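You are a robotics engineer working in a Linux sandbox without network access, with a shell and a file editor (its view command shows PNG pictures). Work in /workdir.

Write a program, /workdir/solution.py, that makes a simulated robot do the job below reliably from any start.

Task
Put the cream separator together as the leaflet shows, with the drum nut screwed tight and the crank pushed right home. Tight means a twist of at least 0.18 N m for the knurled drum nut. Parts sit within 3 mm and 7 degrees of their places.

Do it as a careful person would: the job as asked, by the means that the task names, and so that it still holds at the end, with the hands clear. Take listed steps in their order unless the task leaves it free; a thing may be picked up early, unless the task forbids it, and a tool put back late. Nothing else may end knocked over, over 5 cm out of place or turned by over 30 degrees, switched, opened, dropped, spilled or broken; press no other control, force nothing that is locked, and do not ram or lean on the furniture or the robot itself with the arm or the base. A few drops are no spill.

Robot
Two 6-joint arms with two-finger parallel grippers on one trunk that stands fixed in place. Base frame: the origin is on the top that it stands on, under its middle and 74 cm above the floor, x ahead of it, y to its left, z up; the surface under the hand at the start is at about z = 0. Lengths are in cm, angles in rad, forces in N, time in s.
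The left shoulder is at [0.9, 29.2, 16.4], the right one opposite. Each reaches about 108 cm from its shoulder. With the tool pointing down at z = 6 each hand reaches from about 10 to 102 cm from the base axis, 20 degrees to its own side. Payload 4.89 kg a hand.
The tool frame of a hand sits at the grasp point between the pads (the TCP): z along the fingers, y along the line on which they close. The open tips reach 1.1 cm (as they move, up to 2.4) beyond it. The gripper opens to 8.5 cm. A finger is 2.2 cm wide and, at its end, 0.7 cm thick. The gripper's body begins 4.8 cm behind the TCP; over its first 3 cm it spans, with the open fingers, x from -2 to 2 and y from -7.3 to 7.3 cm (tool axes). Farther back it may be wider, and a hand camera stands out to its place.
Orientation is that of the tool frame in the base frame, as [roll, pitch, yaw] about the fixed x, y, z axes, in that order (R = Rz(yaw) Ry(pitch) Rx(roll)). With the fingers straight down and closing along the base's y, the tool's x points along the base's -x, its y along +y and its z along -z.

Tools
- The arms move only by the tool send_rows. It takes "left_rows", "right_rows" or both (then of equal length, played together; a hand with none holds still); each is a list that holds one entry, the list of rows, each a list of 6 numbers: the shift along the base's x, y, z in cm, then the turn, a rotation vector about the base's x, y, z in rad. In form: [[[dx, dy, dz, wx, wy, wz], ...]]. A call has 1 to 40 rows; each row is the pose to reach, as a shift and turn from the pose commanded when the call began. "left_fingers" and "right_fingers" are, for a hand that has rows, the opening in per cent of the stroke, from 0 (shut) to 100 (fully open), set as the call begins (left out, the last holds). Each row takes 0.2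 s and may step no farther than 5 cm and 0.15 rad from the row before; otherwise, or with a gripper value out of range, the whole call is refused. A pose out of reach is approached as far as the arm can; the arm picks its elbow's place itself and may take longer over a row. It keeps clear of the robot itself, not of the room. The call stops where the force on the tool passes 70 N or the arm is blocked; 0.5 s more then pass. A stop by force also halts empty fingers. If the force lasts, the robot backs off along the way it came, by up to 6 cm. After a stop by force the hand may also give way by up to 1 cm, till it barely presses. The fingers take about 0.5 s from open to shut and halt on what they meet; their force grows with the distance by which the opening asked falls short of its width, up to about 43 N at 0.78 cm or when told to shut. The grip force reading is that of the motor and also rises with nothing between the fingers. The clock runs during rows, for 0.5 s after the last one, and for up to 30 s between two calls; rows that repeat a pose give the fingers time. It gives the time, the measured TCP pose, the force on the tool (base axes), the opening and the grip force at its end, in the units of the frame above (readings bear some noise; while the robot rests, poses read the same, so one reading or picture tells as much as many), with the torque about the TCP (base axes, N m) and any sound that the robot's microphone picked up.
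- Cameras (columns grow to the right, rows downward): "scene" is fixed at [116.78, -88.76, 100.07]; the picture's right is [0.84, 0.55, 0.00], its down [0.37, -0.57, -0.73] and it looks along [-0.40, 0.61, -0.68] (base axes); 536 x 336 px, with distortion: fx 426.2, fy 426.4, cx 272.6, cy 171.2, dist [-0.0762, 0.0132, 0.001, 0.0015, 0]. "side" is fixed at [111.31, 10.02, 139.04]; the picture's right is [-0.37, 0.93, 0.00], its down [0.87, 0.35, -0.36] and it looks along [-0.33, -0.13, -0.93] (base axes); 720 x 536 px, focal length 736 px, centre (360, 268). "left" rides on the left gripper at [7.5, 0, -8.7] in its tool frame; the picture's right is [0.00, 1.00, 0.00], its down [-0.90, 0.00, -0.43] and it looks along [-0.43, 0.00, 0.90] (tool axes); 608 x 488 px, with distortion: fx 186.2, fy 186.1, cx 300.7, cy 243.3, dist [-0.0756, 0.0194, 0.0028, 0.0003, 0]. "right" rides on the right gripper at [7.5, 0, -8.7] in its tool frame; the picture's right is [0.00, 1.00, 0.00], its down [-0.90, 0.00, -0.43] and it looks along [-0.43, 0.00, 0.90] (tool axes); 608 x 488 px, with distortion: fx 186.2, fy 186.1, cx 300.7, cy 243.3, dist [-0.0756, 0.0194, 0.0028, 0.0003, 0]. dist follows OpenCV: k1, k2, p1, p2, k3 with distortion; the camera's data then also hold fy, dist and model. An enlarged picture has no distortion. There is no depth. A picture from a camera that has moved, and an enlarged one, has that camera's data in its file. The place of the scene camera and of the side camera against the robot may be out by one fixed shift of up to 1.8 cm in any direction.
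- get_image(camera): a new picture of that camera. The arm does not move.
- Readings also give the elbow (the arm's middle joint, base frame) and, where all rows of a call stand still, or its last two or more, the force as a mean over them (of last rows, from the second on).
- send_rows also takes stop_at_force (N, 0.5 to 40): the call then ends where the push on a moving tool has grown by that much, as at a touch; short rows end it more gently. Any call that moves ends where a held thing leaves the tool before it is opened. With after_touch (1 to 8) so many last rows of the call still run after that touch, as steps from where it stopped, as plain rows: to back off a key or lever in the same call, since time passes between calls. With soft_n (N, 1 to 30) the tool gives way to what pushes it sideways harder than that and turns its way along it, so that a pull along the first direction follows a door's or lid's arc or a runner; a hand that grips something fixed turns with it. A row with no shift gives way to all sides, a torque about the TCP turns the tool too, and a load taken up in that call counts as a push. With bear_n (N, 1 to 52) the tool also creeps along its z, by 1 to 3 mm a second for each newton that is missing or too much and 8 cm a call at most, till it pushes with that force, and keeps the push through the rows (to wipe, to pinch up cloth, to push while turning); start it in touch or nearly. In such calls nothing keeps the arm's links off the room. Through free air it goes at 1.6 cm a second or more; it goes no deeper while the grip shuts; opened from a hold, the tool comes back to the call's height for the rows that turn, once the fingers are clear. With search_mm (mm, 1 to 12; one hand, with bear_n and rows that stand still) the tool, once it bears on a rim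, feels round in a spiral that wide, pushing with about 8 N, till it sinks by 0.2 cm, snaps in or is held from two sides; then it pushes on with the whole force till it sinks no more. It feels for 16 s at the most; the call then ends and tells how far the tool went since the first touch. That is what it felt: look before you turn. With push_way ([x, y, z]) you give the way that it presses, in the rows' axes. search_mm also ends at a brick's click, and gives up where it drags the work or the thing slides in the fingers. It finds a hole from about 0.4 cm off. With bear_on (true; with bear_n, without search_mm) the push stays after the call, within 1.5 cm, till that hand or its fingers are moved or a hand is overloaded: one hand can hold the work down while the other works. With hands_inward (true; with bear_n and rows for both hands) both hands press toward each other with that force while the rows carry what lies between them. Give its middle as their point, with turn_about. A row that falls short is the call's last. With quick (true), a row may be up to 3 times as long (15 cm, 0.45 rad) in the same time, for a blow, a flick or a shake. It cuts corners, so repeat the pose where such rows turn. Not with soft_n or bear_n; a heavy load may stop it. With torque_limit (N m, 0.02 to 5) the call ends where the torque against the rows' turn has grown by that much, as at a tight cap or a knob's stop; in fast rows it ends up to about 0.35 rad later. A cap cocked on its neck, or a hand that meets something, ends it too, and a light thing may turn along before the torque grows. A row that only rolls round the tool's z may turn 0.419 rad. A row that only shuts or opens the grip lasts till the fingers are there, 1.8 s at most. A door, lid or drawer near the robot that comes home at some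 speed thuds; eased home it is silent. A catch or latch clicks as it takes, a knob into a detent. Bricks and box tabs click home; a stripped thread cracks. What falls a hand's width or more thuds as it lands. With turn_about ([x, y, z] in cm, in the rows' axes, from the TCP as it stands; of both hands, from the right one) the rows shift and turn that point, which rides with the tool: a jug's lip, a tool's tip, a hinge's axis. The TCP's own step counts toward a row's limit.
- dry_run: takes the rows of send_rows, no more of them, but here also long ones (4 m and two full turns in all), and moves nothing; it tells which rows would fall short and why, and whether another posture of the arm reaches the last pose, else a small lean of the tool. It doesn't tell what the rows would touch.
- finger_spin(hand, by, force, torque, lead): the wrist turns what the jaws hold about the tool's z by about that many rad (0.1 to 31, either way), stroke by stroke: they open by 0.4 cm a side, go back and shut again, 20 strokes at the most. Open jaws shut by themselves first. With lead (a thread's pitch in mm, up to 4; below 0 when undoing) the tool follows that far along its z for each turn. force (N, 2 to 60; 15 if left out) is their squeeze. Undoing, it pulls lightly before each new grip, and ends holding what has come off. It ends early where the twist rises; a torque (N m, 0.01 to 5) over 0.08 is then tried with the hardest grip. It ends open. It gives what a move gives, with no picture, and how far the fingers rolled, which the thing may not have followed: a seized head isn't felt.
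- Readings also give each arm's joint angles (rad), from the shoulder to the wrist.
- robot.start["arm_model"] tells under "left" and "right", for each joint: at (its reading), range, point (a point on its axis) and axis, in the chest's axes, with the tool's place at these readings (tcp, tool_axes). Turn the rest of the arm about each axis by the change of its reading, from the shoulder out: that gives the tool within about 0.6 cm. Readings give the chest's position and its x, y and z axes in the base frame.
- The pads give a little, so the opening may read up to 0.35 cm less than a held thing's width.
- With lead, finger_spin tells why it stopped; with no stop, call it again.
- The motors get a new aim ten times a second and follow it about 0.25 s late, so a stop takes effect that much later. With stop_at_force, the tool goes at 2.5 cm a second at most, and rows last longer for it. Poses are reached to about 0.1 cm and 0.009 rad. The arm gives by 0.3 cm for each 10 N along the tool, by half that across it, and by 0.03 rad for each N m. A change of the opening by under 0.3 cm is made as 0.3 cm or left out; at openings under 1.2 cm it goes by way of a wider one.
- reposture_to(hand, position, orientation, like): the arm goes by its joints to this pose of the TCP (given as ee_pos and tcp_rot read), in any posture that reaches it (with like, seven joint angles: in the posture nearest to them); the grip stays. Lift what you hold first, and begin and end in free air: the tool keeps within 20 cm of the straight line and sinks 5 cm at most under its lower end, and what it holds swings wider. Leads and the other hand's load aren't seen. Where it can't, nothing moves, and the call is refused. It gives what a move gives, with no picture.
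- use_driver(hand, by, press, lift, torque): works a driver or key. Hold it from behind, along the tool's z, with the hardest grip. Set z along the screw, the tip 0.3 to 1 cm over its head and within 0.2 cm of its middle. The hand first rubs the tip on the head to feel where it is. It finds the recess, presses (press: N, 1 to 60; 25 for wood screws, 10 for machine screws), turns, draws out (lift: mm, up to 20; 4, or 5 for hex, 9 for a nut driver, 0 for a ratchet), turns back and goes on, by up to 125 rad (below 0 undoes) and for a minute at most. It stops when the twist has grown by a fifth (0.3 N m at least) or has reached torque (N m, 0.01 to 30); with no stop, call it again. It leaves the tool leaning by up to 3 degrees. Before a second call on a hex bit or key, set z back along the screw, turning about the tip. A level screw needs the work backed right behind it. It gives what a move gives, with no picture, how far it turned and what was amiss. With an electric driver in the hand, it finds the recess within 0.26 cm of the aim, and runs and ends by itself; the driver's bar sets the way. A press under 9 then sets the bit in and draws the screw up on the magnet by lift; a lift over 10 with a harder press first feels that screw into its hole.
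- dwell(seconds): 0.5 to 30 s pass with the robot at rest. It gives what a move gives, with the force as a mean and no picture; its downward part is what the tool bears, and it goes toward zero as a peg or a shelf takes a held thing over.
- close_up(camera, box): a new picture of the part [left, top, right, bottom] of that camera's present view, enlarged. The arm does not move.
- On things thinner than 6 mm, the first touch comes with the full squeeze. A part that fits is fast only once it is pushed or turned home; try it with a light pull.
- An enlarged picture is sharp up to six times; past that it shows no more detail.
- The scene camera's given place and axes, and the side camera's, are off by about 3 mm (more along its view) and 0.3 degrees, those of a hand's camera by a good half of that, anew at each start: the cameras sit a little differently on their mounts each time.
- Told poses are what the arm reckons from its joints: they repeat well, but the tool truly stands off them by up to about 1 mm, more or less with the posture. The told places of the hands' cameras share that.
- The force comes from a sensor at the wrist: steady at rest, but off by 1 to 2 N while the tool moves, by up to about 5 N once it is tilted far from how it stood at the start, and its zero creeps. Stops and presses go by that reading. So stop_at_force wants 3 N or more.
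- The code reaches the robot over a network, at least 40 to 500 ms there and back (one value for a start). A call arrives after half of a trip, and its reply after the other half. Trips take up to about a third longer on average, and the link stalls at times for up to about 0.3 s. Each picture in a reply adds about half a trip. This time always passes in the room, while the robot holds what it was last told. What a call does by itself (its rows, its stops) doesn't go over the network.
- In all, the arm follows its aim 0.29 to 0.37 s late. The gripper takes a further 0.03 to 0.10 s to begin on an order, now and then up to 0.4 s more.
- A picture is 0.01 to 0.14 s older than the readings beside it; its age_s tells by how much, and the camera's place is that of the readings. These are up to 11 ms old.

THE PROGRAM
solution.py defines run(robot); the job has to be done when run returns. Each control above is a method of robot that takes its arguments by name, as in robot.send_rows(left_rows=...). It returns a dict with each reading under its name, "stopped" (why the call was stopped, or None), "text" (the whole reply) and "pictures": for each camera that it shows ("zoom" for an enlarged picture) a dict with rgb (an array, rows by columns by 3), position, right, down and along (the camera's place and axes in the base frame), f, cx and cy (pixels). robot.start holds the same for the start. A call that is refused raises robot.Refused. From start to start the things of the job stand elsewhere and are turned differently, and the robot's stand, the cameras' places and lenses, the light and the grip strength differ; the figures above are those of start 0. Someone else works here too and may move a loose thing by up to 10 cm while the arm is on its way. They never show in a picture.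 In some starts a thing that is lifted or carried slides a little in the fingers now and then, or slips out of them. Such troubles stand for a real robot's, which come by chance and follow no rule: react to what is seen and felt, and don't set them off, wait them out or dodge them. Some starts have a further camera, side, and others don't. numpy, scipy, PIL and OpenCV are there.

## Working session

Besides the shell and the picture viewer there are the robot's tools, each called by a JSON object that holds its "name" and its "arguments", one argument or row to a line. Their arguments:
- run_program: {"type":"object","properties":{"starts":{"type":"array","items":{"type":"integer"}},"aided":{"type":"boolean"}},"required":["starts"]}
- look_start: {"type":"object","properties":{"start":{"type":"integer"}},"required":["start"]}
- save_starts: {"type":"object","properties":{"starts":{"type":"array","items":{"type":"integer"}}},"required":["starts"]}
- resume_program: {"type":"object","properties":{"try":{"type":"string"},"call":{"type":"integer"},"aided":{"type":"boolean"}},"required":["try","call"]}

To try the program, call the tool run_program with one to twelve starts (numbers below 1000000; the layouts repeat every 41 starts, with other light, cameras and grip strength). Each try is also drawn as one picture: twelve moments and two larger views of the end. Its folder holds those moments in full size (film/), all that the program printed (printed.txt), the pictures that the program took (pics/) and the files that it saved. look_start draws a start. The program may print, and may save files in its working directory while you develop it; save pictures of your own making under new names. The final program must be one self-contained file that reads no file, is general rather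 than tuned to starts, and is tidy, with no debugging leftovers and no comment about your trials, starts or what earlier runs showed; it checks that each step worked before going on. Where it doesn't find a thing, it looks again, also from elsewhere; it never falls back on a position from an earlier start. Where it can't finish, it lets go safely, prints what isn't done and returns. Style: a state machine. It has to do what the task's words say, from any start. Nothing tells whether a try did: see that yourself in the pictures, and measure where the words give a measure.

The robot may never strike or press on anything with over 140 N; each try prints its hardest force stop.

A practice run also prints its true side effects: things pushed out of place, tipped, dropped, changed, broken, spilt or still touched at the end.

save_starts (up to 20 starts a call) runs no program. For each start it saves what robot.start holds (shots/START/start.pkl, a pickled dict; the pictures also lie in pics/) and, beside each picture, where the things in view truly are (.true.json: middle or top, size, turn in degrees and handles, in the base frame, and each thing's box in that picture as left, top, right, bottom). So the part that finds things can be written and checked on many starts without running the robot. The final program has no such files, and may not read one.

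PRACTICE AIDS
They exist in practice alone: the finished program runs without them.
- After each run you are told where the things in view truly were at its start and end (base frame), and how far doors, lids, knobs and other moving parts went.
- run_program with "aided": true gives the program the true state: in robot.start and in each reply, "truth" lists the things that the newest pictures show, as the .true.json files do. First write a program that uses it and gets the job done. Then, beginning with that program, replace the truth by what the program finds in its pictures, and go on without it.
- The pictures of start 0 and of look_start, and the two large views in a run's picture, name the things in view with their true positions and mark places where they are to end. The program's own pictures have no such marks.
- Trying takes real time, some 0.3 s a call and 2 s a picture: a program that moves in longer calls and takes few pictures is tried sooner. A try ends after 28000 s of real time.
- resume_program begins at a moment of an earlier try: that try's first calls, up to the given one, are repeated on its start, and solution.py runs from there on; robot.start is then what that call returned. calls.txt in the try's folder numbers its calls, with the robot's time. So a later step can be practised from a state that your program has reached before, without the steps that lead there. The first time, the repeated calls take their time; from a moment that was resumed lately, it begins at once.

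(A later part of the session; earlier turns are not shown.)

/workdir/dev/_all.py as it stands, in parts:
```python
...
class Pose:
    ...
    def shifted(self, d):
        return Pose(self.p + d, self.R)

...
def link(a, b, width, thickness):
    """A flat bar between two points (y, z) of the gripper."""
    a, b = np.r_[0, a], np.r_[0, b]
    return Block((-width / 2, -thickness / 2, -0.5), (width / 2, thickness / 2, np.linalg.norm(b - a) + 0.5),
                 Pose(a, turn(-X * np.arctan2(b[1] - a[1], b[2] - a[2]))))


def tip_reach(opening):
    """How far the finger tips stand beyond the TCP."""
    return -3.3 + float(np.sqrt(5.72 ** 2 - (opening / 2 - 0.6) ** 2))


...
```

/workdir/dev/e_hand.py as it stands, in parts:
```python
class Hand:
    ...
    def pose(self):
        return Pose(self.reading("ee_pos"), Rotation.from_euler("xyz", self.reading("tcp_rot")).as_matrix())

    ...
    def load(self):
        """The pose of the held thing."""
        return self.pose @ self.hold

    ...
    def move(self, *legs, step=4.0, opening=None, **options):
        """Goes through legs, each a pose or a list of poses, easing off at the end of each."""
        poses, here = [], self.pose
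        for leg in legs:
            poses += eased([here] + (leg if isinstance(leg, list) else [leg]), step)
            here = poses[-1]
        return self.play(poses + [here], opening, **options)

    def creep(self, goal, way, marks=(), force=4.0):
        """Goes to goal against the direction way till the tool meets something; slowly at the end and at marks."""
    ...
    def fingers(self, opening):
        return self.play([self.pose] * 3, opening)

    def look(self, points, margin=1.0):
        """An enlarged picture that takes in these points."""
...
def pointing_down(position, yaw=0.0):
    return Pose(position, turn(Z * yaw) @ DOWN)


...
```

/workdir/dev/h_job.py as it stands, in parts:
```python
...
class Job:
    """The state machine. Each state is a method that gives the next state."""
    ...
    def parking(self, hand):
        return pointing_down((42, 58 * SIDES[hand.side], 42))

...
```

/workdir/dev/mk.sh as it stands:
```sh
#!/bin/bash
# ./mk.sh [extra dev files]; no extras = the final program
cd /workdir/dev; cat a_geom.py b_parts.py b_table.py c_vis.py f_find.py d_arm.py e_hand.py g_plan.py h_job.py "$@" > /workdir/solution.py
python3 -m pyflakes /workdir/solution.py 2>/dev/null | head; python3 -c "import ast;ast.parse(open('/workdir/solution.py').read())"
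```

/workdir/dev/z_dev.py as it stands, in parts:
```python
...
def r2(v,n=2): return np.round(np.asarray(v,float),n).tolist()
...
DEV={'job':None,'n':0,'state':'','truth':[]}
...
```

```bash
cd /workdir/runs/024_start0; sed -n 151,420p printed.txt | grep -v -E "fingers: (42|100)|^CHOOSE|^GRIP|^RELEASE|plan |^CARRY" | cut -c1-200 | sed 's/ T\[[^]]*\]//' | head -150
```

```text
APPROACH cone disc right t=338 c136
      fit cone disc s0.61 n306 d[-0.2, -0.23, -0.0] -> [63.27, -3.62, -0.03] y0 t0.2 err [-0.03, -0.02, -0.02] t0 #32
      fit cone disc s0.61 n306 d[-0.0, 0.0, -0.0] -> [63.26, -3.62, -0.0] y0 t0.0 err [-0.04, -0.02, 0.0] t0 #33
    c140  {stop_at_force: 4.0} -> [63.31, -3.66, 3.36] w3.60 F[0.1, -0.1, 0.3]  
    c141  {right_fingers: 25.88} -> [63.34, -3.63, 3.51] w2.59 F[-0.4, -0.4, 3.5]  
AIM cone disc right t=358 c143
      fit cone disc s0.66 n275 d[-0.04, -0.01, 0.03] -> [50.26, 10.23, 16.7] y26 t0.4 err [-0.05, -0.08, 0.01] t0 #34
      fit machine s0.39 n1011 d[0.04, -0.0, 0.05] -> [50.36, 10.18, -0.01] y-86 t0.0  #35
INSERT cone disc right t=358 c145
    c146  {stop_at_force: 4.0} -> [50.52, 10.2, 11.61] w2.59 F[-0.1, -0.2, 0.5] load [50.38, 10.16, 8.12] y26 t0.1 
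CHECK cone disc right t=370 c148
      fit cone disc s0.68 n221 d[0.06, -0.02, 0.02] -> [50.42, 10.16, 8.11] y-86 t0.2 err [0.02, -0.05, 0.01] t0 #36
APPROACH cone disc right t=370 c149
      fit cone disc s0.75 n251 d[-0.82, -0.09, 0.09] -> [55.41, -21.9, 1.67] y-0 t0.2 err [0.0, -0.1, -0.02] t0 #37
      fit cone disc s0.75 n254 d[-0.0, 0.0, -0.0] -> [55.4, -21.89, 1.7] y-0 t0.0 err [-0.0, -0.09, 0.0] t0 #38
    c153  {stop_at_force: 4.0} -> [55.39, -21.88, 5.02] w3.60 F[-0.1, -0.1, 0.4]  
    c154  {right_fingers: 25.88} -> [55.42, -21.89, 5.22] w2.55 F[-0.3, -0.2, 4.5]  
AIM cone disc right t=389 c156
      fit cone disc s0.65 n264 d[-0.02, -0.01, 0.0] -> [50.34, 10.18, 16.8] y26 t0.3 err [-0.06, -0.02, 0.01] t0 #39
      fit machine s0.38 n932 d[0.02, -0.0, 0.01] -> [50.38, 10.17, -0.0] y-86 t0.0  #40
INSERT cone disc right t=389 c158
    c159  {stop_at_force: 4.0} -> [50.43, 10.18, 12.11] w2.55 F[-0.1, -0.3, 0.8] load [50.38, 10.15, 8.59] y26 t0.3 
CHECK cone disc right t=401 c161
      fit cone disc s0.63 n221 d[0.01, -0.03, 0.03] -> [50.39, 10.14, 8.63] y-86 t0.3 err [-0.01, -0.06, 0.03] t0 #41
APPROACH cone disc right t=401 c162
      fit cone disc s0.69 n252 d[-0.81, -0.25, 0.08] -> [63.81, -22.05, 1.68] y0 t0.3 err [0.01, -0.05, -0.02] t0 #42
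      fit cone disc s0.68 n252 d[-0.0, -0.0, 0.0] -> [63.8, -22.06, 1.7] y0 t0.0 err [0.0, -0.06, 0.01] t0 #43
    c166  {stop_at_force: 4.0} -> [63.83, -22.08, 5.03] w3.60 F[0.0, -0.3, 0.4]  
    c167  {right_fingers: 25.88} -> [63.84, -22.09, 5.24] w2.55 F[-1.3, -0.2, 4.5]  
AIM cone disc right t=419 c169
      fit cone disc s0.66 n263 d[-0.01, -0.04, 0.0] -> [50.31, 10.14, 16.8] y26 t0.4 err [-0.09, -0.06, 0.01] t0 #44
      fit machine s0.40 n976 d[-0.0, 0.01, 0.01] -> [50.38, 10.18, 0.01] y-86 t0.0  #45
INSERT cone disc right t=419 c171
    c172  {stop_at_force: 4.0} -> [50.44, 10.26, 12.62] w2.55 F[0.4, -0.3, 0.8] load [50.37, 10.21, 9.08] y26 t0.1 
CHECK cone disc right t=430 c174
      fit cone disc s0.60 n224 d[0.01, 0.01, 0.02] -> [50.38, 10.19, 9.13] y-86 t0.2 err [-0.12, -0.11, 0.03] t0 #46
APPROACH cone disc right t=430 c175
      fit cone disc s0.72 n253 d[-0.96, -0.07, 0.09] -> [55.28, -30.3, 1.67] y-0 t0.2 err [-0.03, -0.1, -0.03] t0 #47
      fit cone disc s0.72 n257 d[-0.0, -0.0, -0.0] -> [55.26, -30.29, 1.7] y-0 t0.0 err [-0.04, -0.09, 0.0] t0 #48
    c179  {stop_at_force: 4.0} -> [55.24, -30.26, 5.12] w3.60 F[0.0, -0.4, 0.5]  
    c180  {right_fingers: 25.88} -> [55.25, -30.27, 5.2] w2.59 F[-0.4, 0.0, 2.5]  
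AIM cone disc right t=450 c182
      fit cone disc s0.58 n278 d[-0.07, -0.01, -0.02] -> [50.32, 10.2, 16.8] y49 t0.5 err [-0.09, -0.1, 0.0] t0 #49
      fit machine s0.39 n924 d[0.0, -0.01, 0.03] -> [50.38, 10.17, 0.04] y-86 t0.0  #50
INSERT cone disc right t=450 c184
    c185  {stop_at_force: 4.0} -> [50.48, 10.17, 13.14] w2.59 F[0.0, -0.2, 1.0] load [50.41, 10.15, 9.62] y49 t0.2 
CHECK cone disc right t=462 c187
      fit cone disc s0.63 n224 d[0.06, -0.02, 0.01] -> [50.43, 10.15, 9.65] y-86 t0.1 err [-0.07, -0.05, 0.06] t0 #51
APPROACH cone disc right t=462 c188
      fit cone disc s0.70 n248 d[-0.95, -0.24, 0.04] -> [63.67, -30.44, 1.68] y-0 t0.2 err [-0.03, -0.04, -0.01] t0 #52
      fit cone disc s0.70 n248 d[-0.0, 0.0, -0.0] -> [63.66, -30.44, 1.7] y-0 t0.0 err [-0.04, -0.04, 0.0] t0 #53
    c192  {stop_at_force: 4.0} -> [63.7, -30.46, 4.98] w3.57 F[-0.2, 0.0, 0.6]  
    c193  {right_fingers: 25.88} -> [63.71, -30.46, 5.23] w2.55 F[-0.0, 0.4, 4.2]  
AIM cone disc right t=481 c195
      fit cone disc s0.60 n265 d[0.0, -0.02, -0.0] -> [50.33, 10.12, 16.9] y49 t0.2 err [-0.07, -0.08, 0.0] t0 #54
      fit machine s0.40 n859 d[0.02, -0.0, -0.02] -> [50.4, 10.16, 0.02] y-86 t0.0  #55
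INSERT cone disc right t=481 c197
    c198  {stop_at_force: 4.0} -> [50.51, 10.24, 13.62] w2.55 F[0.1, -0.2, 1.3] load [50.46, 10.17, 10.09] y49 t0.3 
CHECK cone disc right t=492 c200
      fit cone disc s0.59 n232 d[0.05, -0.05, 0.0] -> [50.45, 10.12, 10.13] y-86 t0.2 err [-0.05, -0.08, 0.03] t0 #56
APPROACH cone disc right t=492 c201
      fit cone disc s0.66 n269 d[-1.18, -0.14, 0.06] -> [59.65, -42.56, 0.78] y-0 t0.2 err [-0.05, -0.06, -0.01] t0 #57
      fit cone disc s0.66 n268 d[-0.01, 0.0, 0.0] -> [59.64, -42.56, 0.8] y-0 t0.0 err [-0.06, -0.06, 0.01] t0 #58
    c205  {stop_at_force: 4.0} -> [59.72, -42.62, 4.07] w3.60 F[0.1, -0.2, 0.2]  
    c206  {right_fingers: 25.88} -> [59.76, -42.6, 4.32] w2.55 F[-0.8, 0.2, 5.1]  
    c208  {} -> [50.53, 10.17, 20.37] w1.85 F[0.3, 0.0, 0.5] load [50.41, 10.12, 16.85] y49 t0.3 stopped in row 27 (right hand): the held thing left the tool; the commanded pose is
cone disc: it has left the fingers
APPROACH cone disc right t=515 c209
      fit cone disc s0.63 n300 d[-0.52, -0.33, 0.03] -> [68.78, -42.02, 0.47] y1 t11.0 err [-0.08, -0.07, -0.04] t11 #59
      fit cone disc s0.60 n585 d[0.01, -0.02, -0.05] -> [68.78, -42.04, 0.41] y1 t10.7 err [-0.07, -0.08, -0.1] t11 #60
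    c215  {stop_at_force: 4.0} -> [69.43, -42.22, 3.64] w3.64 F[-0.4, -0.3, 0.2]  
    c216  {right_fingers: 25.88} -> [69.47, -42.18, 3.93] w2.59 F[0.9, -0.9, 5.8]  
AIM cone disc right t=540 c218
      fit cone disc s0.66 n278 d[-0.13, -0.03, 0.04] -> [50.23, 10.17, 16.92] y49 t0.3 err [-0.07, -0.03, 0.03] t1 #61
      fit machine s0.33 n1019 d[-0.02, 0.01, 0.0] -> [50.37, 10.17, 0.02] y-86 t0.0  #62
INSERT cone disc right t=540 c220
    c221  {stop_at_force: 4.0} -> [50.52, 10.23, 14.62] w2.59 F[0.1, -0.1, 0.7] load [50.42, 10.14, 11.07] y49 t0.3 
    c222  {bear_n: 8.0, search_mm: 3.0} -> [50.75, 10.37, 14.63] w2.59 F[-0.6, -0.4, 8.0] load [50.65, 10.28, 11.08] y48 t0.3 the right tool went since the first touch: [0.21, 0.1,
    c223  {stop_at_force: 6.0} -> [50.75, 10.35, 14.65] w2.59 F[-0.9, -0.1, 1.8] load [50.62, 10.24, 11.1] y49 t0.3 
cone disc: it doesn't go on
AIM cone disc right t=568 c224
      fit cone disc s0.67 n278 d[-0.03, 0.0, 0.01] -> [50.65, 10.17, 16.31] y49 t1.3 err [-0.03, -0.02, 0.01] t2 #63
      fit machine s0.32 n1015 d[0.01, 0.01, 0.03] -> [50.39, 10.19, 0.05] y-86 t0.0  #64
INSERT cone disc right t=568 c226
    c227  {stop_at_force: 4.0} -> [50.55, 10.26, 14.62] w2.59 F[0.0, 0.0, 1.0] load [50.47, 10.19, 11.08] y49 t0.3 
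    c228  {bear_n: 8.0, search_mm: 3.0} -> [50.75, 10.37, 14.66] w2.59 F[-0.7, -0.8, 8.0] load [50.65, 10.32, 11.12] y49 t0.2 the right tool went since the first touch: [0.24, 0.09
    c229  {stop_at_force: 6.0} -> [50.82, 10.32, 14.64] w2.59 F[-1.2, 0.1, 1.8] load [50.74, 10.24, 11.1] y50 t0.3 
cone disc: it doesn't go on
AIM cone disc right t=595 c230
      fit cone disc s0.64 n282 d[-0.03, -0.05, 0.02] -> [50.68, 10.13, 16.37] y50 t1.9 err [-0.0, -0.05, -0.02] t2 #65
      fit machine s0.31 n1049 d[-0.02, -0.04, 0.01] -> [50.37, 10.15, 0.06] y-86 t0.0  #66
INSERT cone disc right t=595 c232
    c233  {stop_at_force: 4.0} -> [50.43, 10.23, 14.61] w2.59 F[0.3, -0.2, 1.0] load [50.4, 10.15, 11.09] y50 t0.3 
    c234  {bear_n: 8.0, search_mm: 3.0} -> [50.66, 10.29, 14.62] w2.59 F[-0.4, -0.8, 8.0] load [50.63, 10.25, 11.1] y49 t0.3 the right tool went since the first touch: [0.23, 0.07,
    c235  {stop_at_force: 6.0} -> [50.71, 10.25, 14.64] w2.59 F[-0.9, 0.5, 1.6] load [50.7, 10.18, 11.12] y51 t0.1 
cone disc: it doesn't go on
SET_DOWN cone disc right t=623 c236
      fit cone disc s0.60 n275 d[-0.03, -0.01, 0.0] -> [64.29, 16.97, 2.15] y60 t1.2 err [0.0, -0.02, -0.05] t2 #67
    c239  {stop_at_force: 3.0} -> [64.32, 17.0, 3.55] w2.59 F[0.3, 0.3, 0.7] load [64.32, 16.98, 0.03] y60 t0.2 
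cone disc: put down to be taken anew
APPROACH cone disc left t=640 c242
      fit cone disc s0.75 n306 d[0.26, 0.23, -0.04] -> [64.58, 17.21, -0.01] y60 t0.3 err [0.17, 0.11, -0.01] t0 #68
      fit cone disc s0.75 n306 d[-0.0, -0.0, -0.0] -> [64.57, 17.21, -0.0] y60 t0.0 err [0.17, 0.11, 0.0] t0 #69
    c246  {stop_at_force: 4.0} -> [64.48, 17.15, 3.37] w3.64 F[0.2, -0.2, 0.8]  
    c247  {left_fingers: 25.88} -> [64.49, 17.14, 3.57] w2.59 F[-0.7, -0.3, 5.4]  
AIM cone disc left t=660 c249
      fit cone disc s0.67 n270 d[0.04, 0.03, -0.03] -> [50.41, 10.18, 16.87] y48 t0.1 err [0.21, 0.08, -0.02] t0 #70
      fit machine s0.43 n839 d[0.22, 0.18, -0.02] -> [50.59, 10.33, 0.05] y-86 t0.0  #71
INSERT cone disc left t=660 c251
    c252  {stop_at_force: 4.0} -> [50.48, 10.3, 14.66] w2.59 F[0.6, -0.1, 1.9] load [50.6, 10.37, 11.06] y48 t0.1 
    c253  {bear_n: 8.0, search_mm: 3.0} -> [50.6, 10.5, 14.67] w2.59 F[-0.2, -0.5, 8.6] load [50.71, 10.56, 11.07] y47 t0.1 the left tool went since the first touch: [0.14, 0.2, 0.
    c254  {stop_at_force: 6.0} -> [50.57, 10.49, 14.68] w2.59 F[-0.7, -1.4, 2.2] load [50.69, 10.55, 11.08] y49 t0.3 
cone disc: it doesn't go on
AIM cone disc left t=688 c255
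      fit cone disc s0.66 n270 d[-0.01, -0.01, -0.01] -> [50.74, 10.7, 16.26] y49 t0.2 err [0.14, 0.1, -0.03] t0 #72
      fit machine s0.43 n844 d[-0.02, -0.01, -0.0] -> [50.57, 10.33, 0.04] y-86 t0.0  #73
INSERT cone disc left t=688 c257
    c258  {stop_at_force: 4.0} -> [50.52, 10.23, 14.67] w2.59 F[-0.1, 0.0, 1.5] load [50.62, 10.31, 11.06] y49 t0.0 
    c259  {bear_n: 8.0, search_mm: 3.0} -> [50.61, 10.43, 14.67] w2.59 F[-0.6, -0.3, 8.5] load [50.73, 10.51, 11.06] y49 t0.2 the left tool went since the first touch: [0.1, 0.2, 
    c260  {stop_at_force: 6.0} -> [50.68, 10.39, 14.68] w2.59 F[-0.6, -0.7, 1.7] load [50.77, 10.48, 11.07] y50 t0.3 
cone disc: it doesn't go on
AIM cone disc left t=715 c261
      fit cone disc s0.67 n272 d[-0.0, -0.04, 0.0] -> [50.8, 10.56, 16.28] y50 t0.3 err [0.2, 0.06, -0.01] t1 #74
      fit machine s0.45 n850 d[0.0, -0.01, -0.01] -> [50.57, 10.32, 0.03] y-86 t0.0  #75
INSERT cone disc left t=715 c263
    c264  {stop_at_force: 4.0} -> [50.5, 10.21, 14.66] w2.59 F[0.5, -0.3, 2.0] load [50.62, 10.28, 11.06] y50 t0.3 
    c265  {bear_n: 8.0, search_mm: 3.0} -> [50.61, 10.39, 14.68] w2.59 F[-0.4, -0.3, 8.6] load [50.7, 10.46, 11.07] y49 t0.2 the left tool went since the first touch: [0.12, 0.2, 0
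    c266  {stop_at_force: 6.0} -> [50.66, 10.37, 14.7] w2.59 F[-0.9, -0.5, 2.6] load [50.76, 10.45, 11.1] y51 t0.0 
cone disc: it doesn't go on
SET_DOWN cone disc left t=743 c267
      fit cone disc s0.70 n269 d[0.04, 0.02, -0.01] -> [66.3, 16.95, 2.18] y60 t0.5 err [0.2, 0.15, -0.01] t0 #76
    c270  {stop_at_force: 3.0} -> [66.27, 16.87, 3.6] w2.59 F[0.9, -0.5, 1.1] load [66.39, 17.0, -0.01] y60 t0.2 
cone disc: put down to be taken anew
APPROACH cone disc left t=754 c272
      fit cone disc s0.75 n307 d[-0.0, -0.03, 0.0] -> [66.39, 16.97, -0.01] y60 t0.3 err [0.18, 0.07, -0.0] t0 #77
      fit cone disc s0.74 n307 d[-0.01, -0.0, 0.0] -> [66.38, 16.97, 0.0] y60 t0.0 err [0.18, 0.07, 0.01] t0 #78
    c276  {stop_at_force: 4.0} -> [66.39, 16.97, 3.32] w3.60 F[0.1, -0.2, 1.3]  
    c277  {left_fingers: 25.88} -> [66.38, 16.94, 3.59] w2.59 F[-0.8, -0.3, 6.6]  
AIM cone disc left t=774 c279
      fit cone disc s0.66 n270 d[0.08, 0.02, -0.0] -> [50.71, 10.37, 16.83] y49 t0.3 err [0.11, 0.07, 0.03] t0 #79
      fit machine s0.43 n850 d[-0.0, -0.01, -0.01] -> [50.57, 10.3, 0.02] y-86 t0.0  #80
INSERT cone disc left t=774 c281
    c282  {stop_at_force: 4.0} -> [50.46, 10.25, 14.65] w2.59 F[0.5, -0.3, 1.4] load [50.54, 10.3, 11.06] y49 t0.3 
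    c283  {bear_n: 8.0, search_mm: 3.0} -> [50.61, 10.49, 14.66] w2.59 F[-0.1, -0.3, 8.7] load [50.67, 10.51, 11.07] y48 t0.2 the left tool went since the first touch: [0.13, 0.2
    c284  {stop_at_force: 6.0} -> [50.57, 10.43, 14.66] w2.59 F[-0.1, -0.9, 1.7] load [50.65, 10.47, 11.07] y49 t0.2 
cone disc: it doesn't go on
AIM cone disc left t=802 c285
      fit cone disc s0.66 n270 d[0.02, 0.01, -0.0] -> [50.71, 10.62, 16.26] y50 t0.2 err [0.11, 0.12, -0.03] t0 #81
      fit machine s0.41 n844 d[0.0, 0.04, 0.0] -> [50.57, 10.35, 0.02] y-86 t0.0  #82
INSERT cone disc left t=802 c287
```

```bash
cd /workdir/runs/024_start0; ls | head -30 | tr '\n' ' '; python3 /workdir/dev/ut.py /workdir/pics/m.png 3 0.6 o012* o013* o014* o015* o017* o023*; cat /workdir/dev/e10.py
```

```text
calls.txt film film.png found.pkl o000_approach_drum_bottom.jpg o001_approach_drum_bottom.jpg o002_aim_drum_bottom.jpg o003_aim_drum_bottom.jpg o004_aim_drum_bottom.jpg o005_aim_drum_bottom.jpg o006_aim_drum_bottom.jpg o007_aim_drum_bottom.jpg o008_aim_drum_bottom.jpg o009_aim_stand.jpg o010_check_drum_bottom.jpg o011_approach_seal.jpg o012_approach_seal.jpg o013_approach_pedestal.jpg o014_approach_seal.jpg o015_approach_seal.jpg o016_approach_seal.jpg o017_approach_seal.jpg o018_approach_seal.jpg o019_approach_seal.jpg o020_approach_seal.jpg o021_approach_seal.jpg o022_approach_seal.jpg o023_approach_seal.jpg o024_aim_seal.jpg o025_aim_machine.jpg def settle(h,G,n=2):
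    for k in range(n):
        if np.linalg.norm(h.pose.p-G.p)<0.025: break
        h.play([G]*2)
def run(robot):
    link,R,L=resumed(robot,0); h=R
    R.correction=Pose([-0.048,0.05,0],turn([0.00482,-0.00025,-0.00012])); S=np.array([50.38,10.19,0])
    C=np.array([39.4,-30.2,0])
    def st(tag):
        R.look([C+Z*2.5],4); print(tag,r2(R.pose.p),'w',R.opening,link.last['right_finger_force'],'F',r2(R.force),tr(link,'drum seal'),link.last['stopped'])
    R.fingers(5.9); st('grip')
    R.move(R.pose.shifted(X*0.47)); st('side')
    R.fingers(7); st('open')
    R.move(R.pose.shifted(Z*3))
    # closing axis along x, camera toward +y ... tool points toward +y
    Rt=turn(X*np.radians(45))@Rz(-np.pi/2)@DOWN
    print('tool axes',r2(Rt.T))
    w=0.85
    corner=np.array([-1.1,0,tip_reach(w)])
    def at(p): return Pose(np.array(p)-Rt@corner,Rt)
    A=C+X*(0.45+2.8)
    R.move(R.pose.shifted(Z*6),at(A+Z*6),opening=3); R.move(at(A+Z*3.0),opening=w); st('above')
    v=R.look([C+Z*2],4); f=fit_shape(SEAL,upright(C+X*.45+Z*1.7),[v],(.3,.3,0,0,0,0)); g=fit_shape(PEDESTAL,upright(C+Z*.8),[v],(.3,.3,0,0,0,0),others=[(SEAL,f.pose)])
    draw(v,[(SEAL,f.pose),(PEDESTAL,g.pose),(gripper(R.opening),R.pose)],'above')
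    print(ps(f.pose),f.support,ps(g.pose),g.support)
    mid=((f.pose.p[0]+2.52)+(g.pose.p[0]+2.08))/2
    A=np.array([mid+0.35+R.opening/2,f.pose.p[1],0]); print('A',A)
    R.move(at(A+Z*2.4)); settle(R,at(A+Z*2.4)); st('pre')
    R.feel(at(A+Z*1.72),step=.1,force=3); st('down'); print(r2(R.pose(corner)))
    R.fingers(0); st('shut')
    for k in range(3):
        R.move(R.pose.shifted(Z*0.4)); st('up')
    R.move(R.pose.shifted(Z*10)); R.look([R.pose(corner)-X*2.8],4); print(tr(link,'drum seal'),R.opening,r2(R.pose(corner)))
```

View /workdir/pics/m.png

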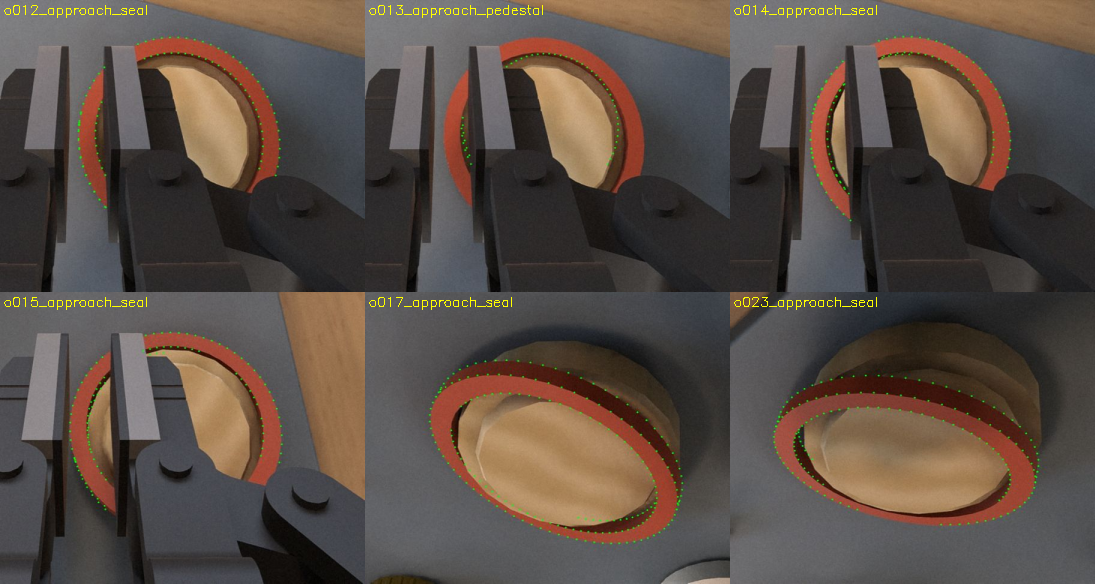

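```bash
cd /workdir/dev; cat e7.py | head -50; for r in 012 013 014 015 016; do echo == $r; head -20 ../runs/${r}_start0/printed.txt | cut -c1-200; done
```

```text
def pick(h,shape,pose,name,w,tip,clear=1.5,yaw=0,free=(.4,.4,.03,0,0,0),up=4):
    top=pose(shape.points)[:,2].max()
    g=lambda z:tool_at([*pose.p[:2],z+tip_reach(w)],yaw)
    h.move(tool_at([*h.pose.p[:2],max(h.pose.p[2],24)],h.pose.yaw-np.pi),g(22),g(top+2),opening=w+clear)
    v=look_at(h,shape,pose); f=fit_shape(shape,pose,[v],free,blurs=(.4,.2,.1,.05,.025)); print(name,'seen',ps(f.pose),'%.2f'%f.support,tr(h.link,name,pose.p)); pose=f.pose
    draw(v,[(shape,pose)],name+' pick')
    h.move(g(top+1)); s=h.feel(g(pose.p[2]+tip),step=.5); 
    if s: show(h,'touch')
    h.fingers(0); show(h,'grip'); h.hold=h.pose.inv()@pose
    h.move(h.pose.shifted(Z*up),step=1.5)
    return pose
def inhand(h,shape,name,extra=()):
    P=h.pose@h.hold; v=look_at(h,shape,P,.7); f=fit_shape(shape,P,[v],(.2,.2,.1,.05,.05,.05))
    draw(v,[(shape,f.pose)],name+' held'); d=f.pose.p-P.p
    print(name,'held d',r2(d),'tilt %.1f'%np.degrees(f.pose.tilt),'%.2f'%f.support,tr(h.link,name,P.p),'est',r2(f.pose.p)); h.hold=h.pose.inv()@f.pose
def put_at(h,P): return P@h.hold.inv()
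def level_over(h,xy,z,yaw=None):
    P=h.pose@h.hold; R=swing(P.axis,Z)@P.R
    if yaw is not None: R=Rz(wrap(yaw-(h.pose.yaw-np.pi)))@R
    return put_at(h,Pose([xy[0],xy[1],z],R))
def run(robot):
    link=Link(robot); R,L=Hand(link,'right'),Hand(link,'left'); h=R
    T={t['name']:t for t in robot.start['truth']}; t=T['separator stand']; a=np.radians(t['yaw'])
    stand=upright(np.r_[t['centre'][:2],0]-2.3*level(a),a)
    L.move(tool_at([50,42,36]))
    R.move(tool_at([*stand.p[:2],30]))
    stand=calib(R,stand); R.move(tool_at([*stand.p[:2],27]))
    S=stand.p
    L.move(view_pose(L,S+Z*11,24,-1.2,1.25))
    c=T['drum bottom']['centre']
    R.move(tool_at([c[0],c[1],24])); R.look([c],8); c=truth(link,'drum bottom')['centre']
    pick(R,DRUM,upright([c[0],c[1],0]),'drum bottom',1.2,6.8,2.5,up=12)
    R.move(level_over(R,S,12)); inhand(R,DRUM,'drum bottom')
    R.move(level_over(R,S,7.5)); inhand(R,DRUM,'drum bottom'); L.look([S+Z*7],4)
    s=R.feel(level_over(R,S,5.2),step=.2); show(R,'down'); print((R.pose@R.hold).p); L.look([S+Z*7],4); print(tr(link,'drum bottom'))
    pickle.dump((stand,R.correction,R.hold),open('/workdir/dev/st7.pkl','wb')) if 0 else print('STATE',stand.p.tolist(),stand.yaw,R.correction.p.tolist(),rotvec_of(R.correction.R).tolist())
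    for k in range(3):
        P=R.pose; s=R.play([P.turned(Rz(0.04*(i+1))) for i in range(14)],bear_n=6,torque_limit=0.12); show(R,'turn'); print(ps(R.pose@R.hold)); L.look([S+Z*7],4); print(tr(link,'drum bottom'))
        if (R.pose@R.hold).p[2]<6.2: break
    R.feel(R.pose.shifted(-Z*1.5),step=.2); show(R,'seat'); print(ps(R.pose@R.hold))
    R.fingers(3); R.move(R.pose.shifted(Z*6)); L.look([S+Z*9],6); print(tr(link,'drum bottom'),tr(link,'separator stand'))
== 012
right calib [-0.05, 0.05, -0.0] [0.28, -0.01, -0.01] stand [50.37, 10.17, -0.0] yaw -86.3 tilt 0.0 [[-0.03, -0.08, -0.12], [0.01, -0.0, 0.01], [-0.03, -0.02, 0.02], [0.0, 0.02, 0.05], [0.02, -0.0, 0.0
drum bottom seen [29.4, -34.72, -0.01] yaw 0.0 tilt 0.0 0.63 ([29.4, -34.7, 4.9], 5.0, 0, [0.0, 9.8])
grip t 56.5 [29.42, -34.7, 9.29] F [0.1, 0.03, 0.27] T [-0.04, -0.01, 0.02] w 1.19 42.3
drum bottom held d [0.05, 0.04, 0.0] tilt 0.7 0.59 ([50.4, 10.2, 16.8], 4.0, 0, [11.9, 21.8]) est [50.39, 10.21, 11.92]
drum bottom held d [-0.02, -0.01, -0.01] tilt 0.2 0.54 ([50.4, 10.2, 12.5], 4.0, 0, [7.5, 17.4]) est [50.41, 10.18, 7.52]
down t 69.5 [50.43, 10.25, 15.05] F [0.1, 0.2, 0.4] T [-0.01, -0.04, 0.01] w 1.19 42.8
[50.40304333 10.18795156  5.74629702]
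([50.4, 10.3, 10.7], 4.0, 0, [5.8, 15.6])
STATE [50.37083194745746, 10.168749945089713, -0.0006295735658692443] -1.5058702645739475 [-0.04834249097396466, 0.05060902489822651, -0.0010369119466788557] [0.004823993032310763, -0.0002482298388460
turn t 71.3 [50.39, 10.22, 15.04] F [-0.6, -0.1, 0.8] T [0.02, 0.0, 0.01] w 1.15 42.8
     > stopped in row 5 (right hand): the torque grew by the amount asked; the commanded pose is now the measured one
[50.34, 10.13, 5.74] yaw 5.5 tilt 0.1
([50.4, 10.2, 10.7], 7.0, 0, [5.8, 15.6])
seat t 72.9 [50.4, 10.22, 15.04] F [-0.3, 0.0, 0.7] T [0.02, -0.01, 0.01] w 1.15 42.9
[50.37, 10.14, 5.74] yaw 5.5 tilt 0.2
([50.4, 10.2, 10.7], 7.0, 0, [5.8, 15.6]) ([50.5, 7.9, 5.2], -86.0, 0, [0.0, 10.3])
== 013
palm t 85.5 [50.41, 10.15, 10.78] F [-0.4, -0.7, 0.9] T [0.06, -0.01, 0.0] w 5.0 0.0
press t 87.9 [50.52, 10.23, 10.78] F [-3.43, -4.24, 21.42] T [0.25, -0.13, -0.02] w 5.0 0.1
([50.4, 10.2, 10.7], 7.0, 1, [5.8, 15.6])
drum seal seen [39.39, -30.22, 1.69] yaw 0.0 tilt 0.0 0.72 ([39.4, -30.2, 1.9], 90.0, 0, [1.7, 2.1])
grip t 100.6 [39.39, -30.23, 3.42] F [-0.27, -0.15, 0.25] T [0.05, -0.06, 0.01] w 6.09 42.5
lift t 102.0 [39.31, -30.22, 6.08] F [-0.2, -0.2, 0.0] T [0.03, -0.03, 0.0] w 0.0 34.2
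     > stopped in row 4 (right hand): the held thing left the tool; the commanded pose is now the measured one
up t 102.0 [39.31, -30.22, 6.08] F [-0.2, -0.2, 0.0] T [0.03, -0.03, 0.0] w 0.0 34.2
     > stopped in row 4 (right hand): the held thing left the tool; the commanded pose is now the measured one
([39.5, -29.9, 1.8], 92.0, 16, [0.6, 3.1])
down t 109.3 [50.38, 10.19, 17.97] F [-0.6, -0.7, 3.1] T [0.04, -0.03, 0.01] w 0.0 34.7
[50.38, 10.2, 16.24] yaw -0.0 tilt 0.1
([39.5, -29.9, 1.8], 92.0, 16, [0.6, 3.1])
open t 111.7 [50.38, 10.19, 17.96] F [0.02, -0.39, 0.26] T [0.04, 0.01, 0.02] w 7.03 0.1
([39.5, -29.9, 1.8], 92.0, 16, [0.6, 3.1])
([39.5, -29.9, 1.8], 92.0, 16, [0.6, 3.1])
== 014
-- 1.75 0
grip tip 1.73 w 6.09 43.1 Fz 0.39 ([39.4, -30.2, 1.9], 90.0, 0, [1.7, 2.1]) None
0 tip 1.84 w 6.09 42.8 Fz 0.3 ([39.4, -30.2, 2.0], 90.0, 0, [1.8, 2.2]) None
1 tip 1.71 w 4.41 39.3 Fz 2.1 ([40.3, -26.7, 1.7], 166.0, 15, [0.8, 2.7]) None
up tip 3.22 w 4.41 41.5 Fz -7.6 ([40.3, -26.7, 3.2], 166.0, 16, [2.0, 4.4]) None
down tip 2.09 w 0.73 42.4 Fz 11.4 ([39.4, -27.6, 2.2], -177.0, 8, [1.5, 2.8]) None
open tip 3.11 w 7.28 0.0 Fz 0.02 ([39.5, -27.7, 1.8], -176.0, 16, [0.7, 2.9]) None
== 015
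grip [39.44, -30.18, 3.59] tip 1.72 w 6.09 42.6 F [-0.09, 0.07, 0.29] ([39.4, -30.2, 1.9], 90.0, 0, [1.7, 2.1]) None
side [39.86, -30.2, 3.6] tip 1.73 w 6.09 43.0 F [-0.2, -0.2, 0.2] ([39.8, -30.2, 1.9], 90.0, 0, [1.7, 2.1]) None
side [39.85, -30.2, 3.6] tip 1.73 w 6.09 43.0 F [-0.1, -0.4, 0.2] ([39.8, -30.2, 1.9], 90.0, 0, [1.7, 2.1]) None
0 [39.84, -30.21, 3.7] tip 1.83 w 6.09 43.1 F [-0.2, 0.0, 0.0] ([39.8, -30.2, 2.0], 90.0, 0, [1.8, 2.2]) None
1 [39.9, -30.14, 3.8] tip 1.93 w 6.09 43.1 F [-1.5, -0.5, -0.6] ([39.9, -30.1, 2.1], 90.0, 0, [1.9, 2.3]) None
2 [39.89, -30.19, 3.89] tip 1.70 w 4.41 42.1 F [-0.1, 1.7, 0.2] ([39.7, -29.3, 1.8], 89.0, 16, [0.6, 3.0]) None
== 016
grip [39.44, -30.18, 3.57] w 6.09 4.8 F [-0.1, 0.04, 0.11] ([39.4, -30.2, 1.9], 90.0, 0, [1.7, 2.1]) None
side [39.85, -30.2, 3.58] w 6.09 5.2 F [-2.7, 0.8, 0.4] ([39.8, -30.2, 1.9], 90.0, 0, [1.7, 2.1]) None
open [39.89, -30.22, 3.6] w 7.0 0.1 F [-0.76, 0.09, 0.11] ([39.8, -30.2, 1.9], 90.0, 0, [1.7, 2.1]) None
tool axes [[-0.0, 0.71, 0.71], [1.0, 0.0, 0.0], [0.0, 0.71, -0.71]]
above [42.67, -31.12, 5.5] w 0.84 0.0 F [-1.7, 0.6, 0.9] ([39.8, -30.2, 1.9], 90.0, 0, [1.7, 2.1]) None
[39.81, -30.21, 1.7] yaw 0.0 tilt 0.0 0.7039847151447032 [39.4, -30.21, 0.8] yaw 0.0 tilt 0.0 0.8010354865141879
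A [ 42.67692481 -30.21309925   0.        ]
pre [42.69, -31.14, 4.88] w 0.84 0.0 F [-1.4, 0.2, 0.8] ([39.8, -30.2, 1.9], 90.0, 0, [1.7, 2.1]) None
down [42.68, -31.13, 4.23] w 0.84 0.1 F [-1.5, 0.6, 0.6] ([39.8, -30.2, 1.9], 90.0, 0, [1.7, 2.1]) None
[42.68, -30.2, 1.74]
shut [42.66, -31.13, 4.23] w 0.49 39.7 F [-2.6, 0.6, 0.86] ([39.9, -30.2, 1.9], 90.0, 1, [1.7, 2.2]) None
up [42.66, -31.13, 4.63] w 0.49 39.5 F [-1.9, 0.8, 0.5] ([39.9, -30.2, 2.3], 91.0, 0, [2.1, 2.5]) None
up [42.66, -31.12, 4.99] w 0.49 40.0 F [-1.6, 0.3, 0.2] ([39.9, -30.2, 2.6], 91.0, 0, [2.4, 2.8]) None
up [42.64, -31.13, 5.39] w 0.49 39.5 F [-1.5, 0.7, 0.0] ([39.8, -30.2, 3.0], 91.0, 0, [2.8, 3.3]) None
([39.9, -30.2, 13.1], 91.0, 0, [12.8, 13.3]) 0.49 [42.65, -30.14, 12.91]
```

```bash
cd /workdir/dev; cat > e17.py <<'EOF'

def tr(name):
    T=[t for t in DEV['truth'] if t['name']==name]
    return [(t['centre'],t['tilt']) for t in T]
def run(robot):
    J=Job(robot); DEV['job']=J; R,L=J.hands; DEV['truth']=robot.start['truth']
    C=np.array(tr('drum seal')[0][0]); print(C)
    J.hand=L; L.move(J.parking(L)); J.hand=h=R
    def st(tag):
        h.look([h.pose(Z*1.8)],4); print(tag,r2(h.pose.p),'w',h.opening,J.link.last['right_finger_force'],'F',r2(h.force,1),tr('drum seal'))
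    G0=pointing_down([C[0],C[1],C[2]-0.5+tip_reach(6.1)])
    h.move(G0.shifted(Z*15),G0.shifted(Z*2),opening=7.2); h.creep(G0,Z)
    for ask in (5.95,5.8,5.6,5.3):
        h.fingers(7.2); h.fingers(ask); st('grip %.2f'%ask)
        for dz in (.3,.6,1.5,5):
            s=h.move(G0.shifted(Z*dz),step=1); st('  up %.1f %s'%(dz,s))
        s=h.move(G0.shifted([10,10,15]),G0.shifted(Z*2),step=3); st('  back %s'%s)
        h.creep(G0,Z); st('  down')
        h.fingers(7.2); st('  open')
EOF
./mk.sh z_dev.py e17.py
```

```text
(no output)
```

{"name": "run_program", "arguments": {
  "starts": [0],
  "aided": true
}}

```text
start 0: the program ran to its end; ended at 94 s after 71 calls; force stops 0; side effects: none; picture: runs/025_start0/film.png
truly, at the start (base frame, cm): separator stand middle [50.5, 7.9, 5.2], turned -86.0 degrees; drum bottom middle [29.4, -34.7, 4.9], turned 5.0 degrees; drum seal middle [39.4, -30.2, 1.9], turned 90.0 degrees; milk distributor middle [39.4, -21.8, 3.1], turned 90.0 degrees; cone disc middle [69.4, -41.7, 1.3], turned -25.0 degrees; cone disc middle [64.6, -30.2, 2.5], turned 90.0 degrees; cone disc middle [64.6, -21.8, 2.5], turned 90.0 degrees; cone disc middle [63.3, -3.6, 0.8], turned 178.0 degrees; cone disc middle [60.8, -42.4, 1.6], turned 70.0 degrees; cone disc middle [56.2, -30.2, 2.5], turned 90.0 degrees; cone disc middle [56.2, -21.8, 2.5], turned 90.0 degrees; brass cone middle [66.8, 5.6, 1.1], turned 143.0 degrees; drum hood middle [39.4, -13.4, 4.0], turned 90.0 degrees; milk float middle [47.5, -27.5, 1.8], turned -82.0 degrees; milk stopper middle [47.8, -21.8, 4.6], turned 90.0 degrees; separator crank middle [47.9, -13.5, 1.8], turned 90.0 degrees
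truly, at the end (base frame, cm): separator stand middle [50.5, 7.9, 5.2], turned -86.0 degrees; drum bottom middle [29.4, -34.7, 4.9], turned 5.0 degrees; drum seal middle [39.4, -30.6, 1.9], turned 93.0 degrees; milk distributor middle [39.4, -21.8, 3.1], turned 90.0 degrees; cone disc middle [69.5, -41.8, 1.3], turned -25.0 degrees; cone disc middle [64.7, -30.2, 2.5], turned 90.0 degrees; cone disc middle [64.6, -21.8, 2.5], turned 90.0 degrees; cone disc middle [63.3, -3.6, 0.8], turned 178.0 degrees; cone disc middle [60.9, -42.4, 1.6], turned 70.0 degrees; cone disc middle [56.3, -30.2, 2.5], turned 90.0 degrees; cone disc middle [56.2, -21.8, 2.5], turned 90.0 degrees; brass cone middle [66.8, 5.6, 1.1], turned 143.0 degrees; drum hood middle [39.4, -13.4, 4.0], turned 90.0 degrees; milk float middle [47.6, -27.5, 1.8], turned -82.0 degrees; milk stopper middle [47.9, -21.8, 4.6], turned 90.0 degrees; separator crank middle [47.9, -13.5, 1.8], turned 90.0 degrees
 [([39.7, -30.3, 1.9], 16)]
    c36  {right_fingers: 84.71} -> [39.38, -30.17, 3.88] w7.21 F[-0.1, -0.1, 0.4] T[-0.01, 0.02, 0.02]  
  open [39.38, -30.17, 3.88] w 7.21 0.1 F [-0.1, -0.1, 0.4] [([39.7, -30.3, 1.9], 16)]
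    c38  {right_fingers: 84.71} -> [39.38, -30.17, 3.89] w7.21 F[-0.1, -0.0, 0.4] T[0.0, 0.0, 0.01]  
    c39  {right_fingers: 65.88} -> [39.38, -30.17, 3.88] w5.60 F[-0.1, -0.0, 0.4] T[-0.04, -0.01, 0.01]  
grip 5.60 [39.38, -30.17, 3.88] w 5.6 0.1 F [-0.1, -0.0, 0.4] [([39.7, -30.4, 1.8], 16)]
  up 0.3 None [39.38, -30.16, 3.57] w 5.6 0.2 F [-0.1, 0.0, 0.8] [([39.7, -30.4, 1.8], 16)]
  up 0.6 None [39.43, -30.23, 3.89] w 5.6 0.0 F [-0.4, -0.1, 0.0] [([39.8, -30.4, 1.8], 16)]
  up 1.5 None [39.43, -30.26, 4.73] w 5.6 0.0 F [-0.3, -0.1, -0.1] [([39.8, -30.4, 1.8], 16)]
  up 5.0 None [39.34, -30.19, 8.29] w 5.6 0.0 F [0.2, -0.3, -0.3] [([39.8, -30.4, 1.8], 16)]
  back None [39.46, -30.16, 5.33] w 5.6 0.0 F [0.5, 0.2, 0.1] [([39.8, -30.4, 1.8], 16)]
    c51  {stop_at_force: 4.0} -> [39.41, -30.18, 3.24] w5.60 F[-0.2, -0.2, 1.2] T[0.01, -0.02, 0.03]  
  down [39.41, -30.18, 3.24] w 5.6 0.1 F [-0.2, -0.2, 1.2] [([39.5, -30.4, 2.0], 19)]
    c53  {right_fingers: 84.71} -> [39.41, -30.19, 3.22] w7.21 F[-0.2, -0.2, 0.2] T[0.04, -0.03, 0.02]  
  open [39.41, -30.19, 3.22] w 7.21 0.2 F [-0.2, -0.2, 0.2] [([39.5, -30.4, 2.0], 19)]
    c55  {right_fingers: 84.71} -> [39.41, -30.19, 3.22] w7.21 F[-0.2, -0.2, 0.1] T[0.03, -0.05, 0.02]  
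    c56  {right_fingers: 62.35} -> [39.42, -30.15, 3.31] w5.35 F[-0.8, 1.4, 2.4] T[0.04, -0.01, 0.04]  
grip 5.30 [39.42, -30.15, 3.31] w 5.35 1.5 F [-0.8, 1.4, 2.4] [([39.5, -30.4, 2.0], 20)]
  up 0.3 None [39.36, -30.23, 3.48] w 5.32 0.0 F [0.1, -0.2, -0.1] [([39.4, -30.6, 1.9], 16)]
  up 0.6 None [39.34, -30.23, 3.89] w 5.32 0.1 F [-0.1, 0.1, -0.3] [([39.4, -30.5, 1.9], 16)]
  up 1.5 None [39.44, -30.15, 4.73] w 5.32 0.1 F [0.2, -0.5, -0.4] [([39.4, -30.5, 1.9], 16)]
  up 5.0 None [39.42, -30.18, 8.25] w 5.32 0.0 F [0.0, -0.2, -0.3] [([39.4, -30.5, 1.9], 16)]
  back None [39.36, -30.24, 5.33] w 5.32 0.1 F [0.4, 0.1, 0.3] [([39.4, -30.5, 1.9], 16)]
    c68  {stop_at_force: 4.0} -> [39.48, -30.21, 3.37] w5.32 F[-1.2, 0.5, 3.1] T[-0.11, -0.05, 0.0]  
  down [39.48, -30.21, 3.37] w 5.32 0.9 F [-1.2, 0.5, 3.1] [([39.4, -30.6, 2.0], 19)]
    c70  {right_fingers: 84.71} -> [39.48, -30.22, 3.26] w7.24 F[-0.1, 0.0, 0.7] T[0.02, 0.01, 0.01]  
  open [39.48, -30.22, 3.26] w 7.24 0.1 F [-0.1, 0.0, 0.7] [([39.4, -30.6, 1.9], 15)]
```

```bash
cd /workdir/runs/025_start0; grep -v "^    c" printed.txt | head -18 | cut -c1-200; grep "left the" printed.txt | cut -c1-200; ls pics | head -8; python3 /workdir/dev/ut.py /workdir/pics/m.png 4 0.45 $(ls pics/*zoom*.png | head -8)
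```

```text
[ 39.4 -30.2   1.9]
grip 5.95 [39.41, -30.12, 3.2] w 6.09 1.1 F [-0.1, -0.0, 0.2] [([39.4, -30.1, 2.0], 1)]
  up 0.3 None [39.39, -30.25, 3.63] w 6.09 0.5 F [0.0, 0.1, 0.1] [([39.4, -30.2, 2.1], 1)]
  up 0.6 None [39.38, -30.25, 3.8] w 6.09 0.8 F [-0.1, 0.0, -0.5] [([39.4, -30.2, 2.1], 2)]
  up 1.5 None [39.4, -30.14, 4.77] w 5.98 0.1 F [0.0, 0.1, -0.3] [([39.4, -30.2, 1.9], 0)]
  up 5.0 None [39.4, -30.17, 8.28] w 5.98 0.1 F [0.0, 0.0, -0.4] [([39.4, -30.2, 1.9], 0)]
  back None [39.48, -30.23, 5.29] w 5.98 0.1 F [0.0, 0.2, 0.2] [([39.4, -30.2, 1.9], 0)]
  down [39.3, -30.24, 3.27] w 5.98 0.1 F [-0.3, -0.1, 0.1] [([39.4, -30.5, 2.0], 16)]
  open [39.3, -30.24, 3.27] w 7.21 0.0 F [-0.1, -0.0, 0.0] [([39.4, -30.4, 1.9], 0)]
grip 5.80 [39.29, -30.25, 3.27] w 6.09 6.5 F [-0.2, -0.8, 0.0] [([39.4, -30.2, 2.0], 5)]
  up 0.3 None [39.37, -30.18, 3.47] w 6.09 7.5 F [-2.8, -2.2, -1.4] [([39.4, -30.1, 2.2], 7)]
  up 0.6 None [39.5, -30.19, 3.96] w 5.98 4.4 F [-0.2, 0.2, -0.5] [([39.5, -30.2, 2.5], 12)]
  up 1.5 stopped in row 4 (right hand): the held thing left the tool; the commanded pose is now the measured one [39.34, -30.16, 4.74] w 5.81 0.0 F [-0.1, -0.1, -0.1] [([39.6, -30.2, 1.9], 0)]
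  up 5.0 None [39.36, -30.17, 8.25] w 5.81 0.1 F [0.0, -0.2, -0.4] [([39.6, -30.2, 1.9], 0)]
  back None [39.44, -30.26, 5.32] w 5.81 0.0 F [0.2, 0.1, -0.2] [([39.6, -30.2, 1.9], 0)]
  down [39.38, -30.17, 3.87] w 5.81 0.0 F [0.0, 0.1, 0.4] [([39.7, -30.3, 1.9], 16)]
  open [39.38, -30.17, 3.88] w 7.21 0.1 F [-0.1, -0.1, 0.4] [([39.7, -30.3, 1.9], 16)]
grip 5.60 [39.38, -30.17, 3.88] w 5.6 0.1 F [-0.1, -0.0, 0.4] [([39.7, -30.4, 1.8], 16)]
    c28  {} -> [39.34, -30.16, 4.74] w5.81 F[-0.1, -0.1, -0.1] T[0.01, -0.01, -0.01]  stopped in row 4 (right hand): the held thing left the tool; the commanded pose is now the measured one
  up 1.5 stopped in row 4 (right hand): the held thing left the tool; the commanded pose is now the measured one [39.34, -30.16, 4.74] w 5.81 0.0 F [-0.1, -0.1, -0.1] [([39.6, -30.2, 1.9], 0)]
000_left.json
000_left.png
000_right.json
000_right.png
000_scene.json
000_scene.png
000_side.json
000_side.png
```

View /workdir/pics/m.png

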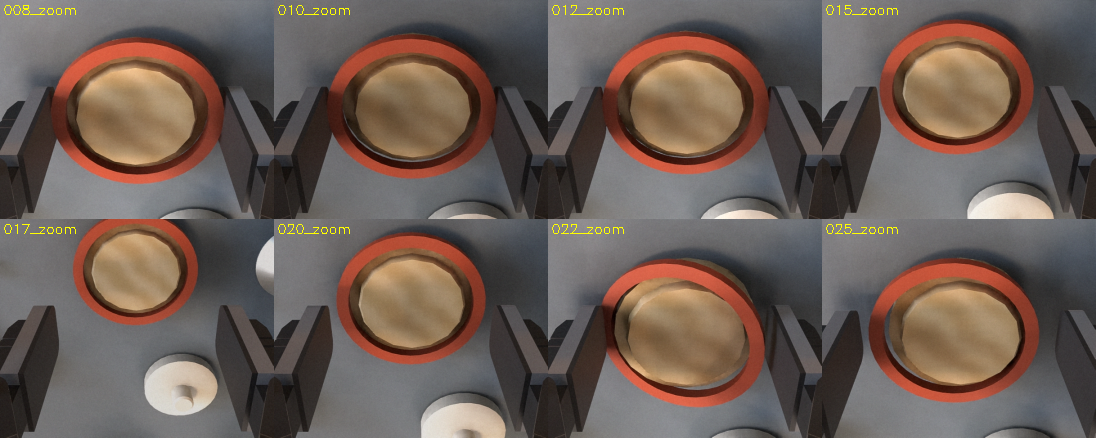

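```bash
cd /workdir; python3 - <<'EOF'
import json,glob,collections,numpy as np
S=collections.defaultdict(list)
for n in range(40):
    T={}
    for f in glob.glob(f'shots/{n}/pics/*.true.json'):
        d=json.load(open(f)); d=d if isinstance(d,list) else d.get('things',d)
        for t in d:
            T[(t['name'],tuple(t['centre']))]=t
    for (nm,c),t in T.items(): S[nm].append((round(c[2],1),t['tilt']))
for nm,v in S.items(): print(nm,len(v),dict(collections.Counter(v).most_common(12)))
EOF
```

```text
separator stand 40 {(5.2, 0): 40}
drum bottom 40 {(4.9, 0): 22, (5.7, 0): 14, (2.0, 107): 2, (4.6, 40): 2}
drum seal 40 {(1.9, 0): 40}
milk distributor 40 {(3.1, 0): 34, (2.3, 0): 6}
cone disc 280 {(2.5, 0): 172, (1.6, 0): 46, (0.8, 0): 18, (1.3, 12): 11, (1.5, 17): 7, (1.4, 13): 7, (1.3, 13): 3, (1.5, 16): 3, (1.4, 14): 3, (1.3, 11): 2, (1.4, 15): 2, (1.2, 10): 2}
brass cone 40 {(1.1, 0): 25, (2.8, 0): 8, (1.9, 0): 6, (1.6, 11): 1}
drum hood 40 {(4.0, 0): 34, (3.2, 0): 5, (3.7, 12): 1}
milk float 40 {(1.8, 0): 40}
milk stopper 40 {(1.4, 89): 19, (4.6, 0): 17, (1.3, 89): 1, (1.2, 85): 1, (0.9, 83): 1, (1.1, 98): 1}
separator crank 40 {(1.8, 90): 40}
```

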